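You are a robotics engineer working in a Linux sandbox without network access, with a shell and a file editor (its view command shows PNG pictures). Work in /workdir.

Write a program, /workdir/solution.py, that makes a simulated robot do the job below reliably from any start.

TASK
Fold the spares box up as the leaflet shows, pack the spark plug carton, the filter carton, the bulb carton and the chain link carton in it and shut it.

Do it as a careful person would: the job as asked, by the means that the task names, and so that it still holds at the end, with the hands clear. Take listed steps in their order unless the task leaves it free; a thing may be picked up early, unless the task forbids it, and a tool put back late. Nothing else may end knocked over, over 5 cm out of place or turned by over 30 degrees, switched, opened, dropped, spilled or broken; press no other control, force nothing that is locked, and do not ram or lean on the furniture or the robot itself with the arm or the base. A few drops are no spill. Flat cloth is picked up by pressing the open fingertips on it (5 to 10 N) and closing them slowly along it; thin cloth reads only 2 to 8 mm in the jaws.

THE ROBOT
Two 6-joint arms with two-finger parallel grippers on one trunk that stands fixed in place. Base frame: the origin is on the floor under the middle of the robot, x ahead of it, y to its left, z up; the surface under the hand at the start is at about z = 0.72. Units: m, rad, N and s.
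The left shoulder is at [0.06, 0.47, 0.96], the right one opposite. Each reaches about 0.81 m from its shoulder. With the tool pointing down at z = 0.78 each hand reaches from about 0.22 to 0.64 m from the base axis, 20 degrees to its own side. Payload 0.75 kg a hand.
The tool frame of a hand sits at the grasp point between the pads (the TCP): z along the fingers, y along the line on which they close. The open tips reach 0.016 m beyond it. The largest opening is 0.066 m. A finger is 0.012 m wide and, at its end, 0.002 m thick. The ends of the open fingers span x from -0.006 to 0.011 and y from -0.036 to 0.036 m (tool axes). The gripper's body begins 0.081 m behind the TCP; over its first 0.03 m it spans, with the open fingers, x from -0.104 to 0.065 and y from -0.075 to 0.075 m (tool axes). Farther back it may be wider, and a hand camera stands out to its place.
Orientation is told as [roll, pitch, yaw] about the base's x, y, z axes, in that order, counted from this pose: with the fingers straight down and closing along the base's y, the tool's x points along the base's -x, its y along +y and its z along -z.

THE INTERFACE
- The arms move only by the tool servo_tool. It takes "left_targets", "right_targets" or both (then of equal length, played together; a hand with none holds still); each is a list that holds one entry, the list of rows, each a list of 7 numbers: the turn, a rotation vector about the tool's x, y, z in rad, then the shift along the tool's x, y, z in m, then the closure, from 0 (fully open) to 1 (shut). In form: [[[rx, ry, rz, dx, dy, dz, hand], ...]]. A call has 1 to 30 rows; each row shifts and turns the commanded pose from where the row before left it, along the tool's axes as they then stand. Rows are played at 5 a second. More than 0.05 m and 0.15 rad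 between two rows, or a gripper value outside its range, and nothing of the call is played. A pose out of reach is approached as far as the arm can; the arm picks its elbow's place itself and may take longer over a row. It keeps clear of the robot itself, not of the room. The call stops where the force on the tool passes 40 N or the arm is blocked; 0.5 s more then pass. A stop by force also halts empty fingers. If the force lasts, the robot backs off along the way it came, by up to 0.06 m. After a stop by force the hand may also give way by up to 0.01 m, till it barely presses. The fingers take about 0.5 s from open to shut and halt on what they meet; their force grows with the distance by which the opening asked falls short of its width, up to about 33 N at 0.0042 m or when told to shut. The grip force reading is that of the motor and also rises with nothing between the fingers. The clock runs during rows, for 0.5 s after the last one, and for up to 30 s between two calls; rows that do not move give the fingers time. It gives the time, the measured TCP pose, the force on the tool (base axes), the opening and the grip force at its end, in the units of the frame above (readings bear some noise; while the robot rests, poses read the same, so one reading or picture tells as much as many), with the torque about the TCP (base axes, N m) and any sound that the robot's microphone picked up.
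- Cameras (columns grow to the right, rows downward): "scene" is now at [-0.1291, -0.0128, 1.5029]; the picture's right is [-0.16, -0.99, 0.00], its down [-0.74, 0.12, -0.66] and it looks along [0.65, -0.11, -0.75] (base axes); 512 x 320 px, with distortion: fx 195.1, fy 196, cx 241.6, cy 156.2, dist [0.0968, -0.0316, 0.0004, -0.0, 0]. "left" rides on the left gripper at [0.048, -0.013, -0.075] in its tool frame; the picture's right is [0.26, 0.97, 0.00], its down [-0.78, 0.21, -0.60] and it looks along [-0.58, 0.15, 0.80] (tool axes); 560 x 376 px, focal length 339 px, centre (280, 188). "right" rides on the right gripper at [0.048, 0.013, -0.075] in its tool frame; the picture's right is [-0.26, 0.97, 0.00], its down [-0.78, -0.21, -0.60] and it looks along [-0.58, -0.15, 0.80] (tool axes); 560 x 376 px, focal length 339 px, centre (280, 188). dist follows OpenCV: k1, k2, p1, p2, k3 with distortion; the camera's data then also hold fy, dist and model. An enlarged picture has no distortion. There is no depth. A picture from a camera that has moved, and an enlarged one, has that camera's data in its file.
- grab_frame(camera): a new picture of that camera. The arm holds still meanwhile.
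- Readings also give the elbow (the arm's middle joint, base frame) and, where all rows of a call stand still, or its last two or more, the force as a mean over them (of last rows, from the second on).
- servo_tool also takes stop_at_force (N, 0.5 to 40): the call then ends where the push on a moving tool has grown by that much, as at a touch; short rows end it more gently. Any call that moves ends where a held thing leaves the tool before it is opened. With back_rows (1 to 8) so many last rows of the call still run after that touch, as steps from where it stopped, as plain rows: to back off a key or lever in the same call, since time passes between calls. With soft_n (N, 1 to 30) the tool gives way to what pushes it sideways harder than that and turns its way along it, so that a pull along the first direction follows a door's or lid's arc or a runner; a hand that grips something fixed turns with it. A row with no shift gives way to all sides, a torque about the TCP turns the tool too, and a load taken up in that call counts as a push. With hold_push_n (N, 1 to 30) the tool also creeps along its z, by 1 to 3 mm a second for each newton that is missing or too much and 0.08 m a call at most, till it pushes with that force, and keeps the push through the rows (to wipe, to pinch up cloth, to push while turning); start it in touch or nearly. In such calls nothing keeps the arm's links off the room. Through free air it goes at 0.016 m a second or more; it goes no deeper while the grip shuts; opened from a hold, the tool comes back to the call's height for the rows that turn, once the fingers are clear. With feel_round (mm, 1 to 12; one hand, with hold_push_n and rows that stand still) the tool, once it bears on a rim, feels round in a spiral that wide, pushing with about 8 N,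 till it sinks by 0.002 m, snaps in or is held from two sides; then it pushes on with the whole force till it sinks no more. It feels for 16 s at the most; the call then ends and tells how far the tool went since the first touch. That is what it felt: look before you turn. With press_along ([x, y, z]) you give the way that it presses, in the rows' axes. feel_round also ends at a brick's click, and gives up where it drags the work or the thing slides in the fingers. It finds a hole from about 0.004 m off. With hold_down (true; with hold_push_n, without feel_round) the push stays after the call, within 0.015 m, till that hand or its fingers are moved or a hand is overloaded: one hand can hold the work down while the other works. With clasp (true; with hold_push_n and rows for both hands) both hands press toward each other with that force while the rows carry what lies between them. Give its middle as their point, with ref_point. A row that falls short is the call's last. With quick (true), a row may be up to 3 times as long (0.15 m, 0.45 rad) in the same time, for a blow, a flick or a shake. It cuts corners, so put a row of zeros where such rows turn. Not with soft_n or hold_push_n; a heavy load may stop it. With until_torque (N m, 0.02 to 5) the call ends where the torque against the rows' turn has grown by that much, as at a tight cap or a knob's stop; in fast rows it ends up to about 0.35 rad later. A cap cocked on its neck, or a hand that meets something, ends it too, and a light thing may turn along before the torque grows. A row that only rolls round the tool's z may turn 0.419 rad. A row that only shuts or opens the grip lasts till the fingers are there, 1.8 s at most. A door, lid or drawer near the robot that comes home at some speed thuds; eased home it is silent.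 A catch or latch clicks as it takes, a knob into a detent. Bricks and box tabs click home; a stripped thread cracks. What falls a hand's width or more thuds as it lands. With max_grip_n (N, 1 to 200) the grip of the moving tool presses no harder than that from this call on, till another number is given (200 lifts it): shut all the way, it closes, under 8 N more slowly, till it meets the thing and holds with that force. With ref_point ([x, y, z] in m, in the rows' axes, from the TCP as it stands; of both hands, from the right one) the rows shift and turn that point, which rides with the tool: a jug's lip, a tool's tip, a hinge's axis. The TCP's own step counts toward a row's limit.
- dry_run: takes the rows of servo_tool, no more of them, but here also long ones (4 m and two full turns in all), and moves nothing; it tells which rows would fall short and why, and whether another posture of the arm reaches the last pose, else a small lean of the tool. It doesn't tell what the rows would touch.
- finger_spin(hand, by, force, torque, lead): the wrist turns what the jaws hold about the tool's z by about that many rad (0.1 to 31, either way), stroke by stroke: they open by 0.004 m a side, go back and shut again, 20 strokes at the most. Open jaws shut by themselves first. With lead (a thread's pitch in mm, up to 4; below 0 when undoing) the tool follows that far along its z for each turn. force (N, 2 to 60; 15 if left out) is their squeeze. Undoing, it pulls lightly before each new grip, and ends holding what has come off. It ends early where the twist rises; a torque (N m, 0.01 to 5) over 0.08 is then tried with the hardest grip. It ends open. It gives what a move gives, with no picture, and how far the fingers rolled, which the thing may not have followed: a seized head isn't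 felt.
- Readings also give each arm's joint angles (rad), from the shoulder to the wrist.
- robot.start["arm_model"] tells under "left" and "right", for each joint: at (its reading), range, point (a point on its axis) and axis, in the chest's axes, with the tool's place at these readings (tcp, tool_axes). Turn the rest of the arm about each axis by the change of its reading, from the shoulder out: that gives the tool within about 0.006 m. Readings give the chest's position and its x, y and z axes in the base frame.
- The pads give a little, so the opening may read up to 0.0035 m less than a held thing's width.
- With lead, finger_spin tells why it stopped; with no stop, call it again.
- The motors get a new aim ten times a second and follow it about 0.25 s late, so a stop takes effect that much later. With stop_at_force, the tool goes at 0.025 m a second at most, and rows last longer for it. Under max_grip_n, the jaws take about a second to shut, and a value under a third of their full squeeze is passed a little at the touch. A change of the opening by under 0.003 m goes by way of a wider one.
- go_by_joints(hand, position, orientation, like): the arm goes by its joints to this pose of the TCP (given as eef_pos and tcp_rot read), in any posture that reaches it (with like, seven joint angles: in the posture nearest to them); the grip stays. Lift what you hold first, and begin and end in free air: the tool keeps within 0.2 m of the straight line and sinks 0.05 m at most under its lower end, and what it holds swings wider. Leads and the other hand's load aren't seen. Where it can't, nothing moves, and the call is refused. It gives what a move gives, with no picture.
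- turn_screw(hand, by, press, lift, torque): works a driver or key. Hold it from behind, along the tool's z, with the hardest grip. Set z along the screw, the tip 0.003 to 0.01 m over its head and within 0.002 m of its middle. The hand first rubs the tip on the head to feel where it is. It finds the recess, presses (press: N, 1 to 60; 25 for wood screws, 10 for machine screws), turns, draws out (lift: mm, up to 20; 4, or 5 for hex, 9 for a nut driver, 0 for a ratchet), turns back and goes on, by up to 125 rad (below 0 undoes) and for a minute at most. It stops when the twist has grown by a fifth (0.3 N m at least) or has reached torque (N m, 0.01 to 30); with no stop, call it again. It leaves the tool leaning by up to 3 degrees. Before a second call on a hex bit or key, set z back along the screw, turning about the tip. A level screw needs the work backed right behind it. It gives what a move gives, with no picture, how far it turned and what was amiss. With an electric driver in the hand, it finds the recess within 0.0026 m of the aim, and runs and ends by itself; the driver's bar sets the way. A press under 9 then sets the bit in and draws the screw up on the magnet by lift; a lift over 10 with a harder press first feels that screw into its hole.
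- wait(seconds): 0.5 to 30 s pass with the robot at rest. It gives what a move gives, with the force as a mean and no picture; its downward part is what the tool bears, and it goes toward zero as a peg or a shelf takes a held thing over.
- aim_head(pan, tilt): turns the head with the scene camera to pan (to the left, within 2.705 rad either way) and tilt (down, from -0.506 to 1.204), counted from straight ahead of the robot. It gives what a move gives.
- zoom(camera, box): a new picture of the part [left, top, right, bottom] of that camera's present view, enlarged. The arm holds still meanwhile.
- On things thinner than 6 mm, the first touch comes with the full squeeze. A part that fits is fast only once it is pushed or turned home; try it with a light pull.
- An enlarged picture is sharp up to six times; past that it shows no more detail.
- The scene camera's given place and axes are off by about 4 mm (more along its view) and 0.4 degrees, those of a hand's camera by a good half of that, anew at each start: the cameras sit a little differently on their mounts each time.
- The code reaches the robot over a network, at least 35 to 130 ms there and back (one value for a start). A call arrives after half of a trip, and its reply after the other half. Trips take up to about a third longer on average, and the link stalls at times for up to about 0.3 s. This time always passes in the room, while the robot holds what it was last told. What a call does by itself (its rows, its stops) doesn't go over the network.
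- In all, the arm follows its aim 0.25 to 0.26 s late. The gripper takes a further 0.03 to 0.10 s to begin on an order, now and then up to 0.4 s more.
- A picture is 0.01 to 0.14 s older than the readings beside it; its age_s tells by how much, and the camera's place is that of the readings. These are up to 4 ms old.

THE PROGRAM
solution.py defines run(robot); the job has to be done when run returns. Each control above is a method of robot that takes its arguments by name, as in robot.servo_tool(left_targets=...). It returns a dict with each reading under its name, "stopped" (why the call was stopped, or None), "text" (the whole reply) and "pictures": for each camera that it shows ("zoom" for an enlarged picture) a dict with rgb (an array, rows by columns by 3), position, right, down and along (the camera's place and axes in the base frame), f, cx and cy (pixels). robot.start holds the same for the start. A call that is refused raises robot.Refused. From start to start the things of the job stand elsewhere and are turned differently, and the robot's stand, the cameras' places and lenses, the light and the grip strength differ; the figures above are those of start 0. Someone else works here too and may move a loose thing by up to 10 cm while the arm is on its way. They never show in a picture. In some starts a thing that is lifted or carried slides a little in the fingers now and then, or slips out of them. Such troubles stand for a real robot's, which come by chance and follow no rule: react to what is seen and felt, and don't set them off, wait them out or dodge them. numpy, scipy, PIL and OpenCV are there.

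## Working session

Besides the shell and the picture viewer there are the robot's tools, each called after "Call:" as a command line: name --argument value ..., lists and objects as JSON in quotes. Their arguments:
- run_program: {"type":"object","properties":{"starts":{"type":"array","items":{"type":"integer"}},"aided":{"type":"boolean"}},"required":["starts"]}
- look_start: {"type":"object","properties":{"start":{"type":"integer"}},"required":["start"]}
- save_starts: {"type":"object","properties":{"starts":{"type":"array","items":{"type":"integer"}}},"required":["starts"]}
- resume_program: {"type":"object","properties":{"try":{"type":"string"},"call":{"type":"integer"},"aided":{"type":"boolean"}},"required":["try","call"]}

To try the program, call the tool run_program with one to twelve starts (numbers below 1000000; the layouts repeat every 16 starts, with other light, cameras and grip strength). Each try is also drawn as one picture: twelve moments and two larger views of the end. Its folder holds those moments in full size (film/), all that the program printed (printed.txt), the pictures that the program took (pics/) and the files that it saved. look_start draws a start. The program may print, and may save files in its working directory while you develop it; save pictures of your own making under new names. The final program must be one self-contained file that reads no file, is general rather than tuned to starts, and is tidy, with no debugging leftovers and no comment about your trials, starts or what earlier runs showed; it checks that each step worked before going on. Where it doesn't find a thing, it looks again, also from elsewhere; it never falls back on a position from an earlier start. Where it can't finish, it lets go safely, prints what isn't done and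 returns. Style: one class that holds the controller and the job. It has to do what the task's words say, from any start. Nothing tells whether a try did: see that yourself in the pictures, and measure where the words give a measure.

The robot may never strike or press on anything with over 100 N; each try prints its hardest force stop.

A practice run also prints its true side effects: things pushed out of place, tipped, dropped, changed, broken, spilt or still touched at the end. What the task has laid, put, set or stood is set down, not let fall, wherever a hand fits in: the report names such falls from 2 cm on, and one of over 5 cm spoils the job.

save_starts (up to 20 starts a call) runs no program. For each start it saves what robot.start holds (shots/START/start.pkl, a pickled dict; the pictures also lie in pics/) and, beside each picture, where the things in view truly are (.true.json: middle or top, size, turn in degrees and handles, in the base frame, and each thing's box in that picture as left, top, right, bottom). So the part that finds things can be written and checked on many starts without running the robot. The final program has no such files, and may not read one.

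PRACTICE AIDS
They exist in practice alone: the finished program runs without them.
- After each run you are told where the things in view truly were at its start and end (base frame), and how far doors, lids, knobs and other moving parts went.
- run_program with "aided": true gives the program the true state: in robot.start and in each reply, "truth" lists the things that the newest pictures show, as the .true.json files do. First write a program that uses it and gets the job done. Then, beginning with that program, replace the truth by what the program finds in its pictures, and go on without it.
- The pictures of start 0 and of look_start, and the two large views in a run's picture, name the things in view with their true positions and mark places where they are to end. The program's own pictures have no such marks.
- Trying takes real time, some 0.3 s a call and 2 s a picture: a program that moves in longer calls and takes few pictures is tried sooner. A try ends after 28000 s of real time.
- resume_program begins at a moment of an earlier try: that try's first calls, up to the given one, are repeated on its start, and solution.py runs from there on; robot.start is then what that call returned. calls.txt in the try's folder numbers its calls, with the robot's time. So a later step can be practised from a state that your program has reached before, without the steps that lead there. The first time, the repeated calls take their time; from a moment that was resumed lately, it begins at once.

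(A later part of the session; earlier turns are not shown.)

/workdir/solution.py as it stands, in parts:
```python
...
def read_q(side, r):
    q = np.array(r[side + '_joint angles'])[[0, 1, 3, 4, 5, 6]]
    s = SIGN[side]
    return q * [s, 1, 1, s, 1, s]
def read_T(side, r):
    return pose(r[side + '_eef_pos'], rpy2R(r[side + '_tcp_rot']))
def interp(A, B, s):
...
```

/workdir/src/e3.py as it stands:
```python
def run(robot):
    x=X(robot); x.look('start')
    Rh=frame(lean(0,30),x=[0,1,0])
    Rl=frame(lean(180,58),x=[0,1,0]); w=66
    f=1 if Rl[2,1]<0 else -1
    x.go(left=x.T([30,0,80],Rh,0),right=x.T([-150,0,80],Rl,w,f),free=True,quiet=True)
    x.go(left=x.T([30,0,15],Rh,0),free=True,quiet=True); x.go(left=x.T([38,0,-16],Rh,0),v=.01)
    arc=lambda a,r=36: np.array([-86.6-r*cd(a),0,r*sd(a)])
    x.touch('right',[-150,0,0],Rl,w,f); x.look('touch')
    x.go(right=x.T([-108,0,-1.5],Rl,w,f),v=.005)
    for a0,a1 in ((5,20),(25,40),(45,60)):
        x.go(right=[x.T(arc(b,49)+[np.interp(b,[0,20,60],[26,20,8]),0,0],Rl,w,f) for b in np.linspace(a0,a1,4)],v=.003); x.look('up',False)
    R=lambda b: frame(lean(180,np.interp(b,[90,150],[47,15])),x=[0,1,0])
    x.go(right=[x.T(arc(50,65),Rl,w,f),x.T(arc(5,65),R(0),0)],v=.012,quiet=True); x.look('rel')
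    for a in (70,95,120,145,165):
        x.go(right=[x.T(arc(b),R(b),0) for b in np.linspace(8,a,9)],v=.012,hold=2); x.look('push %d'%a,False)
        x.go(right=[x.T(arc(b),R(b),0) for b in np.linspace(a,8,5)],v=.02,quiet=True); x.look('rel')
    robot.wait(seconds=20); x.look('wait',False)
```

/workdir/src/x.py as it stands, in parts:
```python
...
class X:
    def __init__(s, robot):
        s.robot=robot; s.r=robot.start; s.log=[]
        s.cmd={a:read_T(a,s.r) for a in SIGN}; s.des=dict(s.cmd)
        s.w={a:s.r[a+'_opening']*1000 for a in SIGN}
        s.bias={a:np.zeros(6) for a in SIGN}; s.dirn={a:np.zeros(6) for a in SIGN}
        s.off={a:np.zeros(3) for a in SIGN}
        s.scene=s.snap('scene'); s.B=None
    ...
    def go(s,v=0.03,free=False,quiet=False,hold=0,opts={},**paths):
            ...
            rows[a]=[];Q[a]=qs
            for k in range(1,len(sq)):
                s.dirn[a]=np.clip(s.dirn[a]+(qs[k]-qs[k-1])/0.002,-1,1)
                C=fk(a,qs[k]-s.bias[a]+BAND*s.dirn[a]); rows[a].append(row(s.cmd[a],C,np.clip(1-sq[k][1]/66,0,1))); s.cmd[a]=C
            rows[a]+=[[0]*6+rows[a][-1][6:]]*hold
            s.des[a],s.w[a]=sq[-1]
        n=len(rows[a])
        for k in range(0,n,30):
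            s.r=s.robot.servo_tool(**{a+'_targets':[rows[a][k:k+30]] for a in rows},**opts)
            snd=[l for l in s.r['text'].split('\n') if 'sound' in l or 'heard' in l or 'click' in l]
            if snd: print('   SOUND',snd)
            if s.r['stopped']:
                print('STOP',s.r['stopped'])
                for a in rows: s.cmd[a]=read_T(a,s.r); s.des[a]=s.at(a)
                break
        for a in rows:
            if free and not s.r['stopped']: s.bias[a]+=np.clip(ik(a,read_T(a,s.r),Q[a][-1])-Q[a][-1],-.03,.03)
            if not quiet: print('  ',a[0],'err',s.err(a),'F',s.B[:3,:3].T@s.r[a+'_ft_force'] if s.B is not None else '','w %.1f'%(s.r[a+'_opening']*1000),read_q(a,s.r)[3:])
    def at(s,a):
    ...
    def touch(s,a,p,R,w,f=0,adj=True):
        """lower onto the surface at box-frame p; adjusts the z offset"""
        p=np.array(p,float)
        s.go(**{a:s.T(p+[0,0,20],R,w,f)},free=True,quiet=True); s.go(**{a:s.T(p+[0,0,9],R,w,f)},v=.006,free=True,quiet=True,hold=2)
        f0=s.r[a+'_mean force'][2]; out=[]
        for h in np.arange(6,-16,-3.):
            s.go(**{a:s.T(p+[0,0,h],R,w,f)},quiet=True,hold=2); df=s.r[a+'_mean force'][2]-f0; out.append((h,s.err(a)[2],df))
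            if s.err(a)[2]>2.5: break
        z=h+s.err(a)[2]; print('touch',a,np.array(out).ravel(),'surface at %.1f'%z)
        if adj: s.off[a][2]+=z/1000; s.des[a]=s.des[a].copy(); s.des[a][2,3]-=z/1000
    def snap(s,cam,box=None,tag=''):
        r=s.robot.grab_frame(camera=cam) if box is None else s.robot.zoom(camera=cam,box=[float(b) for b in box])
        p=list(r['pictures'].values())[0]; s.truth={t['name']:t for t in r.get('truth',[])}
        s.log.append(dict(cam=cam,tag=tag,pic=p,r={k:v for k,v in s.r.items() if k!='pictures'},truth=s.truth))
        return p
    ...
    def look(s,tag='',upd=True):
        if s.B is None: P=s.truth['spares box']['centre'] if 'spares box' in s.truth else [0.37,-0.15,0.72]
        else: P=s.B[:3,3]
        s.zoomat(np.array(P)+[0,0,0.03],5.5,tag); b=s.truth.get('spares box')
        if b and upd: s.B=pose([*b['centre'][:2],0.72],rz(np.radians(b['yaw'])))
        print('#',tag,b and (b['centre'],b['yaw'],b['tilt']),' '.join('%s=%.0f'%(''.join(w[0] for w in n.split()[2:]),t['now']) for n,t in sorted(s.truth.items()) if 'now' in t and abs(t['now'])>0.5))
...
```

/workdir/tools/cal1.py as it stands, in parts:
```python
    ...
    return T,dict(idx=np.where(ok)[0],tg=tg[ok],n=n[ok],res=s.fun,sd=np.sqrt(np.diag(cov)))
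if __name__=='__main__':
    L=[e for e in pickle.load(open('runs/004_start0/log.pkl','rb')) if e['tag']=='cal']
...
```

View /workdir/tmp/m.png

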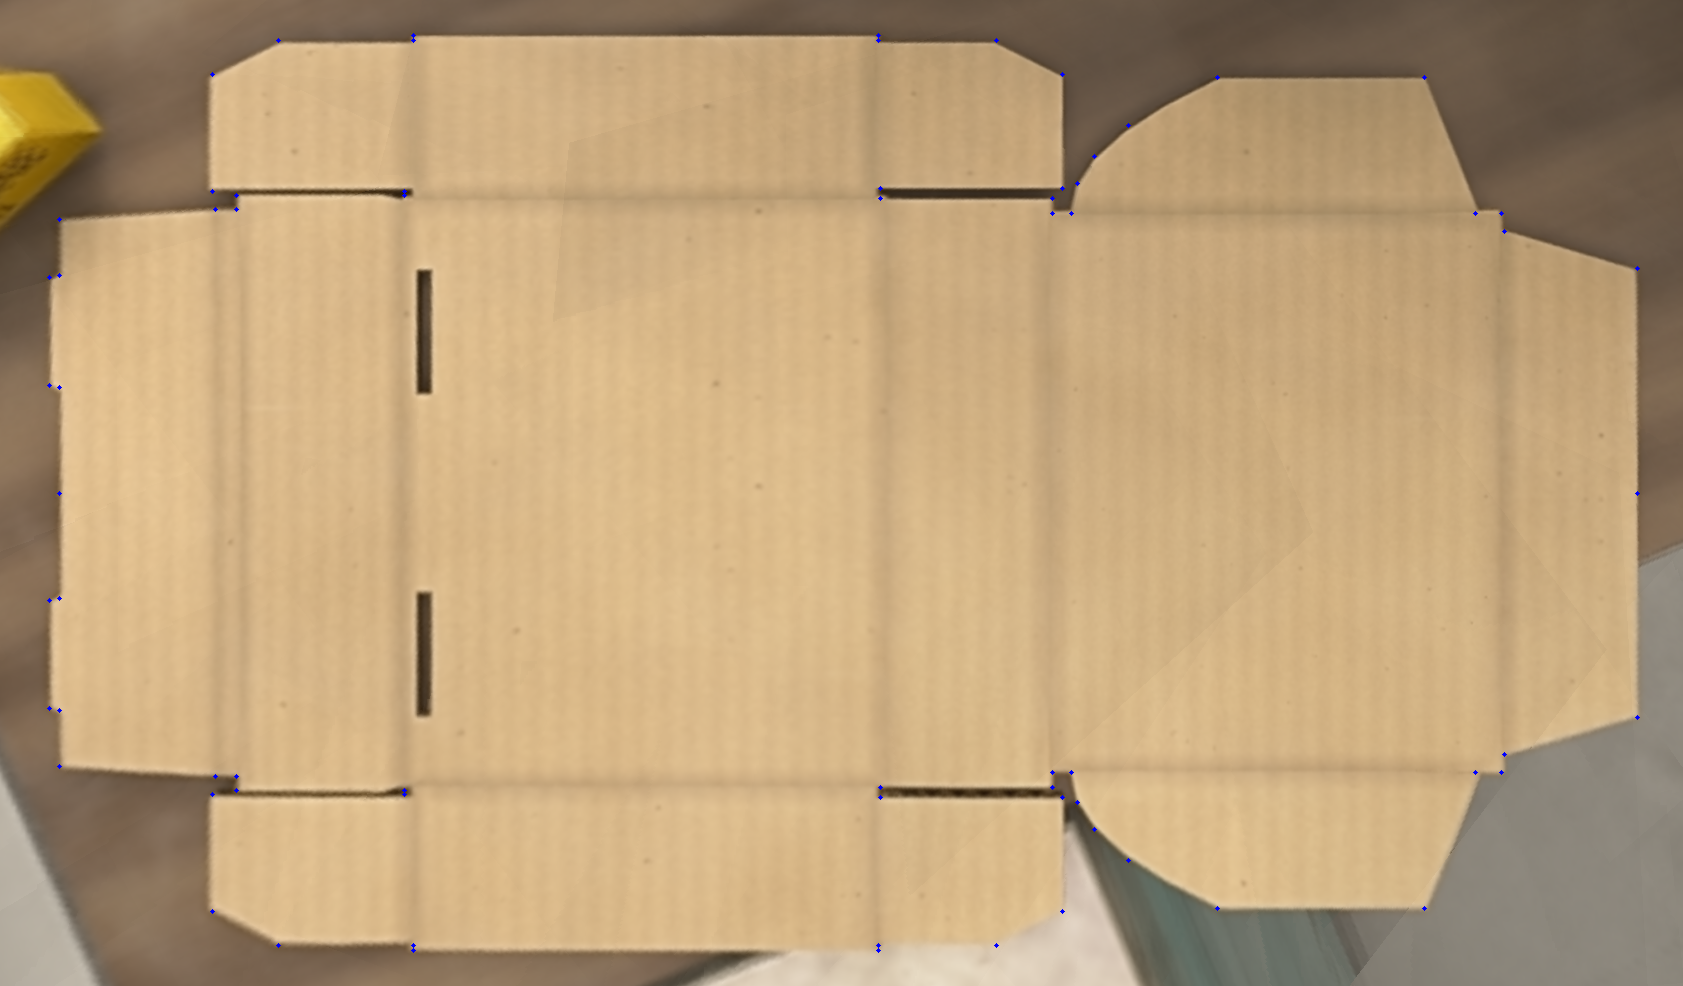

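```bash
cd /workdir && mkdir -p old && mv src/e1.py src/e2.py src/e3.py src/x.py old/ && cat > src/a_geom.py <<'EOF'
"""Fold the spares box, pack the four cartons in it and shut it.

Lengths are in mm, forces in N. Joint angles are in rad, all other angles in degrees.
The box frame lies on the bench under the middle of the box's floor: y runs toward the lid.
"""
from collections import namedtuple

import cv2
import numpy as np
from scipy.spatial.transform import Rotation

ARMS = ('left', 'right')
BENCH_Z = 720.0
CARD = 2.8
OPEN = 66.0

SHOULDER = {'left': np.array([60.0, 470, 960]), 'right': np.array([60.0, -470, 960])}
UPPER_ARM, UPPER_ARM_SKEW, FOREARM, HAND = 305.85, 0.19595, 300.0, 199.7
TIP = np.array([2.5, 0, 16])
LIMITS = np.array([[-3.05, -1.81, 0.25, -3.05, -1.83, -3.05], [3.05, 1.22, 3.1, 3.05, 2.19, 3.05]])
DEAD_BAND = np.array([0.0045, 0.011, 0.009, 0.003, 0.005, 0.007])
STIFFNESS = np.array([70, 440, 380, 60, 60, 20]) * 1000.0

Goal = namedtuple('Goal', 'pose opening wrench')
View = namedtuple('View', 'camera rgb f centre joints place')
Panel = namedtuple('Panel', 'parent hinge outward outline')


def sin(degrees):
    return np.sin(np.radians(degrees))


def cos(degrees):
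    return np.cos(np.radians(degrees))


def bearing(v):
    return np.degrees(np.arctan2(v[1], v[0]))


def unit(v):
    v = np.asarray(v, float)
    return v / np.linalg.norm(v, axis=-1, keepdims=True)


def turn(vector):
    """Rotation matrix of a rotation vector in rad."""
    return cv2.Rodrigues(np.asarray(vector, float))[0]


def turn_y(angle):
    return turn([0, angle, 0])


def turn_z(angle):
    return turn([0, 0, angle])


def about(axis, degrees):
    return turn(unit(axis) * np.radians(degrees))


def pose(position, axes):
    result = np.eye(4)
    result[:3, :3], result[:3, 3] = axes, position
    return result


def carry(frame, points):
    return np.asarray(points, float) @ frame[:3, :3].T + frame[:3, 3]


def step_between(a, b):
    """Rotation vector and shift, in the axes of pose a, that lead to pose b."""
    step = np.linalg.inv(a) @ b
    return Rotation.from_matrix(step[:3, :3]).as_rotvec(), step[:3, 3]


def hand_axes(closing, toward=0.0, lean=0.0):
    """Axes of a hand whose y has the bearing `closing`, then leant toward a bearing."""
    upright = about([0, 0, 1], closing - 90) @ np.diag([-1.0, 1, -1])
    return about([-sin(toward), cos(toward), 0], lean) @ upright


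def arm_chain(arm, q):
    """A point on and the axis of each joint, and the pose of the point between the fingertips."""
    waist = turn_z(q[0])
    elbow = SHOULDER[arm] + (waist @ turn_y(q[1] + UPPER_ARM_SKEW))[:, 2] * UPPER_ARM
    forearm = waist @ turn_y(q[1] + q[2]) @ turn_z(q[3])
    wrist = elbow + forearm[:, 2] * FOREARM
    hand = forearm @ turn_y(q[4]) @ turn_z(q[5])
    points = np.array([SHOULDER[arm], SHOULDER[arm], elbow, wrist, wrist, wrist])
    axes = np.array([waist[:, 2], waist[:, 1], waist[:, 1], forearm[:, 2], forearm[:, 1], hand[:, 2]])
    return points, axes, pose(wrist + hand @ (TIP + [0, 0, HAND]), hand)


def tip_pose(arm, q):
    return arm_chain(arm, q)[2]


def tcp_pose(arm, q):
    return tip_pose(arm, q) @ pose(-TIP, np.eye(3))


def jacobian(arm, q):
    points, axes, tip = arm_chain(arm, q)
    return np.vstack([np.cross(axes, tip[:3, 3] - points).T, axes.T])


def solve_arm(arm, tip, roll=0.0):
    """Joint angles for a fingertip pose with the forearm rolled near `roll`; None if out of reach."""
    wrist = carry(tip, -TIP - [0, 0, HAND]) - SHOULDER[arm]
    straightness = (wrist @ wrist - UPPER_ARM ** 2 - FOREARM ** 2) / (2 * UPPER_ARM * FOREARM)
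    if abs(straightness) > 1:
        return None
    bend = np.arccos(straightness)
    waist = np.arctan2(wrist[1], wrist[0])
    shoulder = (np.arctan2(np.hypot(wrist[0], wrist[1]), wrist[2]) - UPPER_ARM_SKEW
                - np.arctan2(FOREARM * np.sin(bend), UPPER_ARM + FOREARM * straightness))
    elbow = bend + UPPER_ARM_SKEW
    rest = (turn_z(waist) @ turn_y(shoulder + elbow)).T @ tip[:3, :3]
    postures = [np.array([waist, shoulder, elbow, np.arctan2(s * rest[1, 2], s * rest[0, 2]),
                          s * np.arccos(np.clip(rest[2, 2], -1, 1)),
                          np.arctan2(s * rest[2, 1], -s * rest[2, 0])]) for s in (1, -1)]
    q = min(postures, key=lambda q: abs(q[3] - roll))
    return q if ((q >= LIMITS[0]) & (q <= LIMITS[1])).all() else None


def box_panels():
    """The blank's panels; each outline begins and ends on the panel's hinge."""
    def across(half):
        return half + [(-x, y) for x, y in reversed(half)]

    slot = [(29.5, -67.4), (29.5, -63.4), (65.5, -63.4), (65.5, -67.4)]
    table = {
        'floor': (None, (0, 1), across([(86.6, -71.6), (86.6, 71.6)])),
        'front': ('floor', (0, -1), across([(87.6, -71.6), (87.6, -119.6)])),
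        'rim': ('front', (0, -1), across([(83.6, -119.6), (83.6, -126.5)])),
        'inner': ('rim', (0, -1), across([(83.7, -126.5), (80.7, -172.7), (64, -172.7), (63.5, -175.7),
                                          (31.5, -175.7), (31, -172.7)])),
        'back': ('floor', (0, 1), across([(86.5, 71.6), (86.5, 119.6)])),
        'lid': ('back', (0, 1), across([(82.3, 119.6), (82.3, 252.5)])),
        'tuck': ('lid', (0, 1), across([(76.7, 252.5), (65.7, 291.2)]))}
    for s in (1, -1):
        halves = {
            'side': ('floor', (s, 0), [(86.6, -68.4), (134.2, -68.4), (134.2, 68.4), (86.6, 68.4)]),
            'front ear': (('side', s), (0, -1), [(89.3, -68.4), (89.3, -128.6), (122.3, -128.6),
                                                 (132.3, -109), (132.3, -68.4)]),
            'back ear': (('side', s), (0, 1), [(89.3, 68.4), (89.3, 123), (122.2, 123), (132.3, 103.2),
                                               (132.3, 68.4)]),
            'wing': ('lid', (s, 0), [(82.3, 125), (91, 127), (98.7, 132.4), (107.3, 142.5), (121.7, 168.3),
                                     (121.7, 229.9), (82.3, 244.7)])}
        for name, (parent, outward, outline) in halves.items():
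            table[name, s] = (parent, outward, [(s * x, y) for x, y in outline])
    panels = {}
    for name, (parent, outward, outline) in table.items():
        outline = np.array([(x, y, CARD / 2) for x, y in outline])
        panels[name] = Panel(parent, outline[0], np.array([*outward, 0.0]), outline)
    return panels, [np.array([(s * x, y, CARD / 2) for x, y in slot]) for s in (1, -1)]


PANELS, SLOTS = box_panels()
NAMES = list(PANELS)

# Layout of the estimate: the box's x, y and yaw, its hinges, the joints' offsets, the cameras' mounts.
PLACE = slice(0, 3)
HINGE = {name: 2 + k for k, name in enumerate(NAMES) if k}
OFFSETS = {'left': slice(17, 23), 'right': slice(23, 29)}
MOUNT = {'left': slice(29, 35), 'right': slice(35, 41), 'scene': slice(41, 47)}
ESTIMATE_SIZE = 47


def box_frame(estimate):
    x, y, yaw = estimate[PLACE]
    return pose([x, y, BENCH_Z], turn_z(np.radians(yaw)))


def panel_frames(estimate):
    """For each panel, the frame that carries it from the flat blank to where it is."""
    frames = {'floor': box_frame(estimate)}
    for name, index in HINGE.items():
        panel = PANELS[name]
        fold = turn(np.array([panel.outward[1], -panel.outward[0], 0]) * np.radians(estimate[index]))
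        frames[name] = frames[panel.parent] @ pose(panel.hinge - fold @ panel.hinge, fold)
    return np.array(list(frames.values()))


def within(outline, points):
    """Which points lie, seen along z, inside an outline."""
    a, b = outline[:, None, :2], np.roll(outline, 1, 0)[:, None, :2]
    x, y = points[:, 0], points[:, 1]
    spans = (a[..., 1] > y) != (b[..., 1] > y)
    share = (y - a[..., 1]) / np.where(spans, b[..., 1] - a[..., 1], 1)
    return (spans & (x < a[..., 0] + share * (b[..., 0] - a[..., 0]))).sum(0) % 2 == 1


def edge_marks():
    """Points along the panels' edges: owner, place, outward normal, and the panel beyond (-1: none)."""
    marks = []
    loops = [(k, panel.outline) for k, panel in enumerate(PANELS.values())] + [(0, slot) for slot in SLOTS]
    for number, (owner, outline) in enumerate(loops):
        hole = number >= len(PANELS)
        for a, b in zip(outline, np.roll(outline, 1, 0)):
            length = np.linalg.norm(b - a)
            normal = np.cross(unit(b - a), [0, 0, 1])
            if within(outline, np.array([(a + b) / 2 + 0.3 * normal]))[0] != hole:
                normal = -normal
            for along in np.linspace(3, length - 3, int(length / 4.5)) if length > 9 else []:
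                point = a + along * unit(b - a)
                beyond = [k for k, panel in enumerate(PANELS.values())
                          if not hole and within(panel.outline, np.array([point + 0.5 * normal]))[0]]
                marks.append((owner, point, normal, beyond[0] if beyond else -1))
    return [np.array(column) for column in zip(*marks)]


MARK_OWNER, MARK_POINT, MARK_NORMAL, MARK_BEYOND = edge_marks()


def camera_pose(view, estimate):
    mount = estimate[MOUNT[view.camera]]
    error = pose(mount[3:], turn(mount[:3]))
    if view.camera == 'scene':
        return view.place @ error
    return tcp_pose(view.camera, view.joints[view.camera] + estimate[OFFSETS[view.camera]]) @ view.place @ error


def project(view, camera, points):
    local = (points - camera[:3, 3]) @ camera[:3, :3]
    return view.centre + view.f * local[..., :2] / np.maximum(local[..., 2:], 1.0)


def sample(image, pixels):
    """Colours at a 2D array of pixel places; NaN outside the picture."""
    pixels = pixels.astype(np.float32)
    return cv2.remap(image, pixels[..., 0], pixels[..., 1], cv2.INTER_LINEAR,
                     borderMode=cv2.BORDER_CONSTANT, borderValue=(np.nan,) * 4)


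def on_panels(frames, owners, points):
    return np.einsum('nij,nj->ni', frames[owners, :3, :3], points) + frames[owners, :3, 3]


class Trouble(Exception):
    """A step could not be done."""


EOF
cat > src/b_motion.py <<'EOF'
class BoxPacker:
    """Controls both arms and does the job."""

    def __init__(self, robot):
        self.robot = robot
        self.reply = robot.start
        self.estimate = np.zeros(ESTIMATE_SIZE)
        self.bias = {arm: np.zeros(6) for arm in ARMS}
        self.trend = {arm: np.zeros(6) for arm in ARMS}
        self.sent, self.goal, self.aim = {}, {}, {}
        for arm in ARMS:
            self.rebase(arm, OPEN)

    # ---- Arms ----

    def read_joints(self, arm):
        mirror = -1 if arm == 'left' else 1
        return np.array(self.reply[arm + '_joint angles'])[[0, 1, 3, 4, 5, 6]] * [mirror, 1, 1, mirror, 1, mirror]

    def read_tcp(self, arm):
        axes = Rotation.from_euler('xyz', self.reply[arm + '_tcp_rot']).as_matrix() @ hand_axes(90)
        return pose(1000 * np.array(self.reply[arm + '_eef_pos']), axes)

    def joints(self, arm):
        return self.read_joints(arm) + self.estimate[OFFSETS[arm]]

    def tip(self, arm):
        return tip_pose(arm, self.joints(arm))

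    def opening(self, arm):
        return 1000 * self.reply[arm + '_opening']

    def rebase(self, arm, opening):
        """Go on from the measured pose, as the robot does after a stop or a move by joints."""
        self.sent[arm] = self.read_tcp(arm)
        self.aim[arm] = self.joints(arm)
        self.goal[arm] = Goal(self.tip(arm), opening, np.zeros(6))

    def swing(self, arm, tip):
        """Go to a pose in free air by joints."""
        tcp = tip @ pose(-TIP, np.eye(3))
        angles = Rotation.from_matrix(tcp[:3, :3] @ hand_axes(90)).as_euler('xyz')
        self.reply = self.robot.go_by_joints(hand=arm, position=(tcp[:3, 3] / 1000).tolist(),
                                             orientation=angles.tolist())
        self.rebase(arm, self.goal[arm].opening)

    def at(self, point, axes, opening, finger=0.0, push=(0, 0, 0)):
        """Goal from box-frame terms: the place on the tip line, `finger` mm along y, pushes at `point`."""
        frame = box_frame(self.estimate)
        axes, force = frame[:3, :3] @ axes, frame[:3, :3] @ push
        lever = finger * axes[:, 1]
        return Goal(pose(carry(frame, point) - lever, axes), opening, np.r_[force, np.cross(lever, force)])

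    def spaced(self, paths, speed):
        """The goals of each row along the arms' paths, which keep step with each other."""
        rows = {arm: [self.goal[arm]] for arm in paths}
        for k in range(max(map(len, paths.values()))):
            legs = {arm: (rows[arm][-1], path[min(k, len(path) - 1)]) for arm, path in paths.items()}
            count = 1.0
            for a, b in legs.values():
                rotation, shift = step_between(a.pose, b.pose)
                count = max(count, np.linalg.norm(shift) / (speed / 5), abs(b.opening - a.opening) / 25,
                            np.linalg.norm(rotation) / min(0.11, speed / 500),
                            np.linalg.norm(b.wrench[:3] - a.wrench[:3]) / 6)
            for arm, (a, b) in legs.items():
                rotation, shift = step_between(a.pose, b.pose)
                for s in np.linspace(0, 1, int(np.ceil(count - 1e-6)) + 1)[1:]:
                    rows[arm].append(Goal(a.pose @ pose(s * shift, turn(s * rotation)),
                                          a.opening + s * (b.opening - a.opening),
                                          a.wrench + s * (b.wrench - a.wrench)))
        return {arm: goals[1:] for arm, goals in rows.items()}

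    def postures(self, arm, goals):
        result = [self.aim[arm]]
        for goal in goals:
            q = solve_arm(arm, goal.pose, result[-1][3])
            if q is None or np.abs(q - result[-1]).max() > 1.0:
                raise Trouble(f'the {arm} arm cannot reach {np.round(goal.pose[:3, 3])}')
            result.append(q)
        return result[1:]

    def row(self, arm, goal, q):
        """The servo row for a goal, led by what friction, sag and the wanted push take from it."""
        load = jacobian(arm, q).T @ goal.wrench / STIFFNESS
        change = q - self.aim[arm] + jacobian(arm, q).T @ (goal.wrench - self.goal[arm].wrench) / STIFFNESS * 0.1
        self.trend[arm] = np.clip(self.trend[arm] + change / 0.002, -1, 1)
        command = q - self.estimate[OFFSETS[arm]] - self.bias[arm] + DEAD_BAND * self.trend[arm] + load
        target = tcp_pose(arm, command)
        rotation, shift = step_between(self.sent[arm], target)
        self.sent[arm], self.goal[arm], self.aim[arm] = target, goal, q
        return [*rotation.tolist(), *(shift / 1000).tolist(), float(np.clip(1 - goal.opening / OPEN, 0, 1))]

    def move(self, paths, speed=150.0, free=False, rest=0, **options):
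        """Run arms along lists of goals; False if the robot stopped it. A `free` move ends in the air."""
        goals = {arm: path + path[-1:] * rest for arm, path in self.spaced(paths, speed).items()}
        postures = {arm: self.postures(arm, goals[arm]) for arm in goals}
        for first in range(0, max(map(len, goals.values())), 30):
            part = slice(first, first + 30)
            targets = {arm + '_targets': [[self.row(arm, goal, q) for goal, q in
                                           zip(goals[arm][part], postures[arm][part])]] for arm in goals}
            self.servo(**targets, **options)
            if self.reply['stopped']:
                for arm in goals:
                    self.rebase(arm, self.goal[arm].opening)
                return False
        if free:
            for arm in goals:
                self.bias[arm] += np.clip(self.joints(arm) - self.aim[arm], -0.02, 0.02)
        return True

    def servo(self, **arguments):
        self.reply = self.robot.servo_tool(**arguments)

    def go(self, arm, *goals, **options):
        return self.move({arm: list(goals)}, **options)

EOF
cat > src/c_vision.py <<'EOF'
    # ---- Seeing ----

    def view(self, camera, picture):
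        axes = np.stack([picture['right'], picture['down'], picture['along']], 1)
        place = pose(1000 * np.array(picture['position']), Rotation.from_matrix(axes).as_matrix())
        if camera != 'scene':
            place = np.linalg.inv(self.read_tcp(camera)) @ place
        return View(camera, np.asarray(picture['rgb'], np.float32), picture['f'],
                    np.array([picture['cx'], picture['cy']]) - 0.5,
                    {arm: self.read_joints(arm) for arm in ARMS}, place)

    def hand_view(self, arm):
        return self.view(arm, self.robot.grab_frame(camera=arm)['pictures'][arm])

    def scene_view(self, point, zoom):
        """An enlarged scene picture round a point."""
        scene = self.robot.start['pictures']['scene']
        ray = np.asarray(point) / 1000 - scene['position']
        flat = np.array([ray @ scene['right'], ray @ scene['down']]) / (ray @ scene['along'])
        flat *= 1 + scene['dist'][0] * (flat @ flat) + scene['dist'][1] * (flat @ flat) ** 2
        size = np.array(scene['rgb'].shape[1::-1])
        half = size / (2 * zoom)
        middle = np.clip(flat * [scene['f'], scene['fy']] + [scene['cx'], scene['cy']], half, size - half)
        box = np.r_[middle - half, middle + half].tolist()
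        return self.view('scene', self.robot.zoom(camera='scene', box=box)['pictures']['zoom'])

    def top_view(self, view, low, high, height, cell):
        """The picture laid on a level plane; rows run along x and columns along y."""
        x, y = np.meshgrid(np.arange(low[0], high[0], cell), np.arange(low[1], high[1], cell), indexing='ij')
        points = np.stack([x, y, np.full_like(x, BENCH_Z + height)], -1)
        return sample(view.rgb, project(view, camera_pose(view, self.estimate), points))

    def match_blank(self, view, middle, reach, yaws):
        """Best match of the flat blank's outline near a place: its score and x, y, yaw."""
        cell, radius = 3.0, 104
        low = np.asarray(middle) - reach - radius * cell
        top = cv2.GaussianBlur(self.top_view(view, low, 2 * np.asarray(middle) - low, CARD, cell), (3, 3), 0.7)
        gx, gy = (np.nan_to_num(np.gradient(np.log(top + 20), axis=k)) for k in (0, 1))
        energy = (gx * gx + gy * gy).sum(2) + 0.01
        field = np.dstack([(gx * gx - gy * gy).sum(2) / energy, (2 * gx * gy).sum(2) / energy])
        field = cv2.GaussianBlur(field.astype(np.float32), (0, 0), 0.8)
        cut = MARK_BEYOND < 0
        best = (-1.0, None)
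        for yaw in yaws:
            cells = np.round(MARK_POINT[cut] @ about([0, 0, 1], yaw).T / cell).astype(int) + radius
            twice = 2 * (bearing(MARK_NORMAL[cut].T) + yaw)
            template = np.zeros((2 * radius + 1, 2 * radius + 1, 2), np.float32)
            template[cells[:, 0], cells[:, 1]] = np.stack([cos(twice), sin(twice)], 1)
            scores = cv2.matchTemplate(field, template, cv2.TM_CCORR) / cut.sum()
            if scores.max() > best[0]:
                best = scores.max(), np.r_[low + cell * (np.array(np.unravel_index(scores.argmax(), scores.shape))
                                                         + radius), yaw]
        return best

    def seen_marks(self, view, estimate):
        """The edge marks that a view should show: their numbers, blank places, pixels and pixel normals."""
        frames, camera = panel_frames(estimate), camera_pose(view, estimate)
        eyes = np.einsum('nji,nj->ni', frames[:, :3, :3], camera[:3, 3] - frames[:, :3, 3])
        facing = np.sign(eyes[:, 2] - CARD / 2)
        bent = np.einsum('ni,ni->n', frames[MARK_OWNER, :3, 2], frames[MARK_BEYOND, :3, 2]) < 0.8
        numbers = np.flatnonzero((MARK_BEYOND < 0) | bent)
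        owners = MARK_OWNER[numbers]
        local = MARK_POINT[numbers] + np.outer(facing[owners], [0, 0, CARD / 2])
        points = on_panels(frames, owners, local)
        seen = np.abs(unit(eyes[owners] - local)[:, 2]) > 0.1
        for k, panel in enumerate(PANELS.values()):
            there = (points - frames[k, :3, 3]) @ frames[k, :3, :3]
            behind = np.flatnonzero(seen & (facing[k] * (there[:, 2] - CARD / 2) < 0) & (MARK_BEYOND[numbers] != k))
            ray = eyes[k] - there[behind]
            seen[behind] = ~within(panel.outline, there[behind] + ray * (CARD / 2 - there[behind, 2:]) / ray[:, 2:])
        pixels = project(view, camera, points)
        seen &= ((pixels > 4) & (pixels < np.array(view.rgb.shape[1::-1]) - 5)).all(1)
        numbers, owners, local, pixels = numbers[seen], owners[seen], local[seen], pixels[seen]
        along, out = (project(view, camera, on_panels(frames, owners, local + way)) - pixels
                      for way in (np.cross(MARK_NORMAL[numbers], [0, 0, 1]), MARK_NORMAL[numbers]))
        normals = unit(along[:, ::-1] * [1, -1] + 1e-9)
        return numbers, local, pixels, normals * np.sign((normals * out).sum(1))[:, None]

    def find_edges(self, view, estimate, reach):
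        """Look for an edge up to `reach` pixels either side of each mark."""
        numbers, local, pixels, normals = self.seen_marks(view, estimate)
        if not len(numbers):
            return numbers, local, pixels, normals
        offsets = np.arange(-reach - 1.5, reach + 1.6, 0.5)
        profile = np.log(sample(view.rgb, pixels[:, None] + offsets[:, None] * normals[:, None]) + 60)
        change = profile[:, 2:] - profile[:, :-2]
        inside = np.isfinite(change).all((1, 2))
        change = np.nan_to_num(change)
        away = (change[..., 0] < 0) | (change[..., 2] > 2 * change[..., 0])
        strength = np.linalg.norm(change, axis=2) * away
        rows, peak = np.arange(len(numbers)), 1 + strength[:, 1:-1].argmax(1)
        before, top, after = (strength[rows, peak + k] for k in (-1, 0, 1))
        shift = offsets[peak + 1] + np.clip((before - after) / np.minimum(4 * (before - 2 * top + after), -1e-6), -0.5, 0.5)
        good = inside & (top > 0.06)
        return numbers[good], local[good], (pixels + shift[:, None] * normals)[good], normals[good]

    @staticmethod
    def misfit(views, edges, estimate):
        frames = panel_frames(estimate)
        return np.concatenate([
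            ((project(view, camera_pose(view, estimate), on_panels(frames, MARK_OWNER[numbers], local)) - pixels)
             * normals).sum(1) for view, (numbers, local, pixels, normals) in zip(views, edges)])

    def adjust(self, views, edges, estimate, prior, spread, scale):
        """Robust least squares on the entries of the estimate that have a spread."""
        free = np.flatnonzero(spread)
        estimate = estimate.copy()
        for _ in range(2):
            misfit = self.misfit(views, edges, estimate)
            slopes = np.stack([(self.misfit(views, edges, estimate + np.eye(ESTIMATE_SIZE)[k] * spread[k] * 1e-3)
                                - misfit) / 1e-3 for k in free], 1)
            off, step = (estimate - prior)[free] / spread[free], np.zeros(len(free))
            for _ in range(6):
                weighted = slopes.T * (0.4 / max(scale, 1) ** 2 / (1 + ((misfit + slopes @ step) / scale) ** 2))
                step = -np.linalg.solve(weighted @ slopes + np.eye(len(free)), weighted @ misfit + off)
            estimate[free] += step * spread[free]
        return estimate

    def fit(self, views, prior, spread, reaches=(8, 5, 3, 2)):
        estimate = prior
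        for reach in reaches:
            edges = [self.find_edges(view, estimate, reach) for view in views]
            estimate = self.adjust(views, edges, estimate, prior, spread, reach / 4)
        return estimate, edges

    def blank_edges(self, view):
        """The flat blank's edges in a view whose camera may be far from where it is thought to be."""
        guess, spread = self.estimate.copy(), np.zeros(ESTIMATE_SIZE)
        guess[PLACE] = self.match_blank(view, guess[:2], 36, guess[2] + np.arange(-8, 8.1, 1))[1]
        spread[MOUNT[view.camera]] = [0.05] * 3 + [10] * 3
        return self.fit([view], guess, spread, (12, 8, 5, 3, 2))[1][0]

    def find_blank(self):
        """Find the flat blank with the scene camera."""
        view = self.scene_view([380, -180, BENCH_Z], 2.6)
        score, self.estimate[PLACE] = self.match_blank(view, [380, -180], 230, np.arange(0, 360, 2.0))
        return score

    def calibrate(self, views):
        """Work out joint offsets, camera mounts and the blank's place from views of the flat blank."""
        edges = [self.blank_edges(view) for view in views]
        prior, spread = np.zeros(ESTIMATE_SIZE), np.zeros(ESTIMATE_SIZE)
        prior[PLACE], spread[PLACE] = self.estimate[PLACE], [30, 30, 5]
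        spread[MOUNT['scene']] = [0.007] * 3 + [4, 4, 8]
        for arm in ARMS:
            spread[OFFSETS[arm]] = [0.005, 0.005, 0.007, 0.03, 0.03, 0.04]
            spread[MOUNT[arm]] = [0.004] * 3 + [2.2] * 3
        for scale in (20, 4, 1, 0.5):
            self.estimate = self.adjust(views, edges, self.estimate, prior, spread, scale)
        return edges

EOF
cat > src/dev.py <<'EOF'

import pickle
np.set_printoptions(precision=1, suppress=True, linewidth=200)
class Spy:
    def __init__(s, robot): s.r=robot; s.start=robot.start; s.Refused=robot.Refused; s.truth={}; s.new={}; s.n=0; s.note(robot.start)
    def note(s,r):
        if r.get('pictures'): s.new={t['name']:t for t in r.get('truth',[])}; s.truth.update(s.new)
    def __getattr__(s,k):
        def f(**a):
            r=getattr(s.r,k)(**a); s.n+=1; s.note(r); return r
        return f
class Dev(BoxPacker):
    def __init__(s, robot):
        s.calls=[]; s.views=[]; s.tag=''; s.loud=True
        super().__init__(Spy(robot))
    def servo(s,**a):
        super().servo(**a); r=s.reply
        s.calls.append(dict(tag=s.tag,n=s.robot.n,arms=[k for k in ARMS if k+'_targets' in a],r={k:v for k,v in r.items() if k not in('pictures','truth')},sent=dict(s.sent),aim=dict(s.aim),trend=dict(s.trend),goal={k:tuple(g) for k,g in s.goal.items()}))
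        snd=[l for l in r['text'].split('\n') if 'sound' in l.lower() or 'heard' in l or 'click' in l or 'thud' in l]
        if snd: print('   SOUND',snd)
        if r['stopped']: print('   STOP',r['stopped'])
    def move(s,paths,**k):
        ok=super().move(paths,**k)
        if s.loud:
            for a in paths: s.show(a)
        return ok
    def show(s,a):
        B=box_frame(s.estimate)[:3,:3]; g=s.goal[a]; T=s.tip(a)
        print('   ',s.robot.n,a[0],'err',B.T@(T-g.pose)[:3,3],'rot',np.degrees(B.T@g.pose[:3,:3]@step_between(g.pose,T)[0]),'F',B.T@s.reply[a+'_ft_force'],'w %.1f g %.0f'%(s.opening(a),s.reply[a+'_gripper_force']))
    def view(s,camera,picture):
        v=super().view(camera,picture)
        s.views.append(dict(tag=s.tag,n=s.robot.n,view=tuple(v._replace(rgb=v.rgb.astype('uint8'))),truth=s.robot.new,est=s.estimate.copy(),w={a:s.opening(a) for a in ARMS})); return v
    def peek(s,tag,p=(0,0,30),zoom=5.5,upd=False):
        s.tag=tag; s.scene_view(carry(box_frame(s.estimate),p),zoom); t=s.robot.new; b=t.get('spares box'); d=''
        if b:
            tr=np.r_[1000*np.array(b['centre'][:2]),b['yaw']]
            if not hasattr(s,'t0'): s.t0=s.estimate[PLACE]-tr
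            e=tr+s.t0-s.estimate[PLACE]; e[2]=(e[2]+180)%360-180
            d='moved %s tilt %s'%(np.r_[box_frame(s.estimate)[:2,:2].T@e[:2],e[2]],b['tilt'])
            if upd and abs(e).max()>.5: s.estimate[PLACE]+=e
        print('#',s.robot.n,tag,d,' '.join('%s=%.0f'%(''.join(w[0] for w in n.split()[2:]),x['now']) for n,x in sorted(t.items()) if 'now' in x and abs(x['now'])>0.5))
    def save(s): pickle.dump(dict(calls=s.calls,views=s.views,est=s.estimate),open('log.pkl','wb'))
def run(robot):
    x=Dev(robot)
    try: experiment(x)
    finally: x.save()
EOF
cat > src/exp.py <<'EOF'
def G(p,R,w=OPEN,F=(0,0,0)): return Goal(pose(p,R),w,np.r_[F,0,0,0])
def survey(x):
    x.loud=False
    x.swing('left',pose([330,400,1000],hand_axes(90))); x.swing('right',pose([330,-580,1020],hand_axes(90)))
    print('score',x.find_blank(),x.estimate[:3]); B=box_frame(x.estimate); x.tag='cal'
    V=[x.scene_view(carry(B,[0,30,0]),4.5)]
    yaw=x.estimate[2]
    for p,cl,tw,ln in (((0,60,170),90,0,0),((40,30,150),130,0,20),((-20,30,150),50,180,20),((0,20,170),180,90,10),((0,20,170),0,90,10),((0,-20,120),0,270,10)):
        try:
            x.go('right',x.at(p,hand_axes(cl-90,tw,ln),OPEN),free=True,rest=1,speed=200); V.append(x.hand_view('right'))
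        except Trouble as e: print(e)
    x.go('right',G([330,-580,1020],hand_axes(90)),free=True,speed=200)
    b=bearing(B[:3,3]-SHOULDER['left'])
    for r,db,cl,ln in ((560,0,90,25),(600,-8,50,35),(580,0,130,30)):
        p=SHOULDER['left']+[r*cos(b+db),r*sin(b+db),-60]
        x.go('left',G(p,hand_axes(b+cl,b+180,ln)),free=True,rest=1,speed=200); V.append(x.hand_view('left'))
    x.go('left',G([330,400,1000],hand_axes(90)),free=True,speed=200)
    E=x.calibrate(V); e=x.estimate
    print('place',e[:3],x.robot.truth.get('spares box',{}).get('centre'),x.robot.truth.get('spares box',{}).get('yaw'),[(len(k[0]),round(float(np.median(abs(x.misfit([v],[k],e)))),2)) for v,k in zip(V,E)])
    for a in ARMS: print(a,np.degrees(e[OFFSETS[a]]),np.degrees(e[MOUNT[a]][:3]),e[MOUNT[a]][3:])
    x.loud=True
def experiment(x):
    survey(x); x.peek('start'); x.tag='press'
    for cl,tw,ln in ((0,0,0),(0,0,35),(0,180,35),(90,270,25)):
        R=hand_axes(cl,tw,ln); p=np.array([0,40,CARD])
        x.loud=False; x.go('right',x.at(p+[0,0,40],R,0),free=True); x.loud=True;x.go('right',x.at(p+[0,0,8],R,0),free=True,speed=50,rest=2)
        for f in (8,18): x.go('right',x.at(p,R,0,push=(0,0,-f)),speed=25,rest=3)
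        x.loud=False; x.go('right',x.at(p,R,0),x.at(p+[0,0,40],R,0),speed=50,free=True,rest=3)
    x.peek('end')
EOF
cat > tools/build.sh <<'EOF'
#!/bin/bash
cd /workdir; cat src/a_geom.py src/b_motion.py src/c_vision.py $(ls src/d_*.py 2>/dev/null) > src/lib.py
cat src/lib.py src/dev.py $(ls src/common.py 2>/dev/null) ${1:-src/exp.py} > solution.py
EOF
chmod +x tools/build.sh
cat > tools/mock.py <<'EOF'
"""Kinematic stand-in for the robot: checks reach and row sizes of solution.py offline."""
import sys,runpy,json,glob,pickle,io,contextlib,os; sys.path.insert(0,'src')
from lib import *
class Mock:
    class Refused(Exception): pass
    def __init__(s,n):
        s.start=pickle.load(open(f'shots/{n}/start.pkl','rb')); b=BoxPacker(s); s.T={a:b.read_tcp(a) for a in ARMS}; s.g={a:0 for a in ARMS}
        tr={}
        for f in glob.glob(f'shots/{n}/pics/*.true.json'):
            for t in json.load(open(f))['things']: tr[t['name']]=t
        s.tr=tr; s.truth=list(tr.values()); s.start['truth']=s.truth; s.t=0; s.qs={a:[b.read_joints(a)] for a in ARMS}
    def rep(s):
        r=dict(s.start,text='',pictures={})
        for a in ARMS:
            T=s.T[a]; q=s.qs[a][-1]*([-1,1,1,-1,1,-1] if a=='left' else 1)
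            r[a+'_eef_pos']=T[:3,3]/1000; r[a+'_tcp_rot']=Rotation.from_matrix(T[:3,:3]@hand_axes(90)).as_euler('xyz'); r[a+'_opening']=max(.002,(1-s.g[a])*.066); r[a+'_mean force']=r[a+'_ft_force']=[0,0,0]
            r[a+'_joint angles']=np.insert(q,2,0)
        return r
    def add(s,a):
        q=solve_arm(a,s.T[a]@pose(TIP,np.eye(3)),s.qs[a][-1][3])
        if q is not None: s.qs[a].append(q)
    def go_by_joints(s,hand,position,orientation):
        s.T[hand]=pose(1000*np.array(position),Rotation.from_euler('xyz',orientation).as_matrix()@hand_axes(90)); s.add(hand); return s.rep()
    def servo_tool(s,**k):
        for a in ARMS:
            R=k.get(a+'_targets',[[]])[0]; assert len(R)<=30
            for r in R:
                assert np.linalg.norm(r[:3])<=.15 and np.linalg.norm(r[3:6])<=.05 and 0<=r[6]<=1,r
                s.T[a]=s.T[a]@pose(1000*np.array(r[3:6]),turn(r[:3])); s.g[a]=r[6]; s.add(a)
        s.t+=.5+.2*max(len(k.get(a+'_targets',[[]])[0]) for a in ARMS)
        return s.rep()
    def wait(s,seconds): return s.rep()
    def grab_frame(s,camera,**k): return dict(pictures={camera:s.start['pictures'][camera],'zoom':s.start['pictures'][camera]},truth=s.truth)
    zoom=grab_frame
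if __name__=='__main__':
    m=Mock(int(sys.argv[1])); o=io.StringIO(); g=runpy.run_path('solution.py'); os.chdir('tmp'); D=g['Dev']
    def fb(s): b=m.tr['spares box']; s.estimate[:3]=[1000*b['centre'][0],1000*b['centre'][1],b['yaw']]; return 1
    D.find_blank=fb; D.calibrate=lambda s,v:[]; D.save=lambda s:0
    try:
        with contextlib.redirect_stdout(o): g['run'](m)
    except Exception:
        import traceback; print(o.getvalue()[-300:]); print(traceback.format_exc()[-1100:])
    print('t',m.t,[l for l in o.getvalue().split('\n') if 'cannot' in l])
    for a in ARMS:
        q=np.array(m.qs[a]); print(a,np.round(q.min(0),2).tolist(),np.round(q.max(0),2).tolist())
EOF
tools/build.sh; for s in 14 15 8; do python3 tools/mock.py $s; done; python3 -c "
import json
for f in ('002_scene','004_zoom','007_zoom'): print(json.load(open('runs/004_start0/pics/'+f+'.json')))"
```

```text
score 1 [ 360. -146.  157.]

^^^^^^^^^^^^^^^^^^^^^^^^^^^^^^^^^^^^^^^^^^^^^^^^^^^^
  File "solution.py", line 361, in go
    return self.move({arm: list(goals)}, **options)
           ~~~~~~~~~^^^^^^^^^^^^^^^^^^^^^^^^^^^^^^^
  File "solution.py", line 536, in move
    ok=super().move(paths,**k)
  File "solution.py", line 347, in move
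    self.servo(**targets, **options)
    ~~~~~~~~~~^^^^^^^^^^^^^^^^^^^^^^
  File "solution.py", line 530, in servo
    super().servo(**a); r=s.reply
    ~~~~~~~~~~~~~^^^^^
  File "solution.py", line 358, in servo
    self.reply = self.robot.servo_tool(**arguments)
                 ~~~~~~~~~~~~~~~~~~~~~^^^^^^^^^^^^^
  File "solution.py", line 523, in f
    r=getattr(s.r,k)(**a); s.n+=1; s.note(r); return r
  File "/workdir/tools/mock.py", line 28, in servo_tool
    assert np.linalg.norm(r[:3])<=.15 and np.linalg.norm(r[3:6])<=.05 and 0<=r[6]<=1,r
           ^^^^^^^^^^^^^^^^^^^^^^^^^^^^^^^^^^^^^^^^^^^^^^^^^^^^^^^^^^^^^^^^^^^^^^^^^
AssertionError: [0.037774790543925185, 0.0003013609512344306, -0.14892684315008298, 0.0051057170271898685, 0.005963173119157659, 0.0020222153774011532, 0.0]

t 8.7 []
left [-0.43, -0.24, 1.56, 0.0, 1.33, -0.42] [-0.25, 0.28, 1.98, 0.0, 1.4, -0.25]
right [-0.38, -0.27, 1.12, -0.42, 1.01, -0.56] [1.08, 0.48, 2.09, 0.31, 1.57, 0.94]
score 1 [ 487. -185.  144.]

^^^^^^^^^^^^^^^^^^^^^^^^^^^^^^^^^^^^^^^^^^^^^^^^^^^^^^^^
  File "solution.py", line 361, in go
    return self.move({arm: list(goals)}, **options)
           ~~~~~~~~~^^^^^^^^^^^^^^^^^^^^^^^^^^^^^^^
  File "solution.py", line 536, in move
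    ok=super().move(paths,**k)
  File "solution.py", line 347, in move
    self.servo(**targets, **options)
    ~~~~~~~~~~^^^^^^^^^^^^^^^^^^^^^^
  File "solution.py", line 530, in servo
    super().servo(**a); r=s.reply
    ~~~~~~~~~~~~~^^^^^
  File "solution.py", line 358, in servo
    self.reply = self.robot.servo_tool(**arguments)
                 ~~~~~~~~~~~~~~~~~~~~~^^^^^^^^^^^^^
  File "solution.py", line 523, in f
    r=getattr(s.r,k)(**a); s.n+=1; s.note(r); return r
  File "/workdir/tools/mock.py", line 28, in servo_tool
    assert np.linalg.norm(r[:3])<=.15 and np.linalg.norm(r[3:6])<=.05 and 0<=r[6]<=1,r
           ^^^^^^^^^^^^^^^^^^^^^^^^^^^^^^^^^^^^^^^^^^^^^^^^^^^^^^^^^^^^^^^^^^^^^^^^^
AssertionError: [0.03826567447617049, 0.010526715032835133, -0.1470251402517147, 0.004509150917286405, 0.006973479611372838, 0.0033755713860721243, 0.0]

t 8.5 []
left [-0.25, -0.24, 1.8, 0.0, 1.3, -0.25] [0.8, 0.07, 1.98, 0.0, 1.4, 0.8]
right [-0.38, -0.21, 1.11, -0.39, 1.1, -0.66] [0.93, 0.7, 1.95, 0.3, 1.51, 0.92]
score 1 [ 368. -262.  147.]

^^^^^^^^^^^^^^^^^^^^^^^^^^^^^^^^^^^^^^^^^^^^^^^^^^^^
  File "solution.py", line 361, in go
    return self.move({arm: list(goals)}, **options)
           ~~~~~~~~~^^^^^^^^^^^^^^^^^^^^^^^^^^^^^^^
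  File "solution.py", line 536, in move
    ok=super().move(paths,**k)
  File "solution.py", line 347, in move
    self.servo(**targets, **options)
    ~~~~~~~~~~^^^^^^^^^^^^^^^^^^^^^^
  File "solution.py", line 530, in servo
    super().servo(**a); r=s.reply
    ~~~~~~~~~~~~~^^^^^
  File "solution.py", line 358, in servo
    self.reply = self.robot.servo_tool(**arguments)
                 ~~~~~~~~~~~~~~~~~~~~~^^^^^^^^^^^^^
  File "solution.py", line 523, in f
    r=getattr(s.r,k)(**a); s.n+=1; s.note(r); return r
  File "/workdir/tools/mock.py", line 28, in servo_tool
    assert np.linalg.norm(r[:3])<=.15 and np.linalg.norm(r[3:6])<=.05 and 0<=r[6]<=1,r
           ^^^^^^^^^^^^^^^^^^^^^^^^^^^^^^^^^^^^^^^^^^^^^^^^^^^^^^^^^^^^^^^^^^^^^^^^^
AssertionError: [0.03822271520146289, -0.009451178721771984, -0.15278436283777377, 0.0049144774963997264, 0.006102501390723802, -0.0013546866751754578, 0.0]

t 8.5 []
left [-0.25, -0.24, 1.26, 0.0, 1.4, -0.25] [0.68, 0.39, 1.98, 0.0, 1.52, 0.68]
right [-0.38, -0.26, 1.49, -0.44, 0.93, -0.52] [0.9, 0.28, 2.18, 0.3, 1.57, 0.7]
{'position': [-0.1291, -0.0128, 1.5029], 'right': [-0.1621, -0.9868, 0.0], 'down': [-0.7418, 0.1218, -0.6595], 'along': [0.6507, -0.1069, -0.7517], 'f': 195.1, 'cx': 241.6, 'cy': 156.2, 'fy': 196.0, 'dist': [0.0968, -0.0316, 0.0004, -0.0, 0], 'model': 'radial', 'age_s': 0.081}
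{'position': [-0.1291, -0.0128, 1.5029], 'right': [-0.1621, -0.9868, 0.0], 'down': [-0.7418, 0.1218, -0.6595], 'along': [0.6507, -0.1069, -0.7517], 'f': 789.5, 'cx': 160.3, 'cy': 106.4, 'age_s': 0.081}
{'position': [-0.1291, -0.0128, 1.5029], 'right': [-0.1621, -0.9868, 0.0], 'down': [-0.7418, 0.1218, -0.6595], 'along': [0.6507, -0.1069, -0.7517], 'f': 1179.5, 'cx': -68.7, 'cy': 52.2, 'age_s': 0.088}
```

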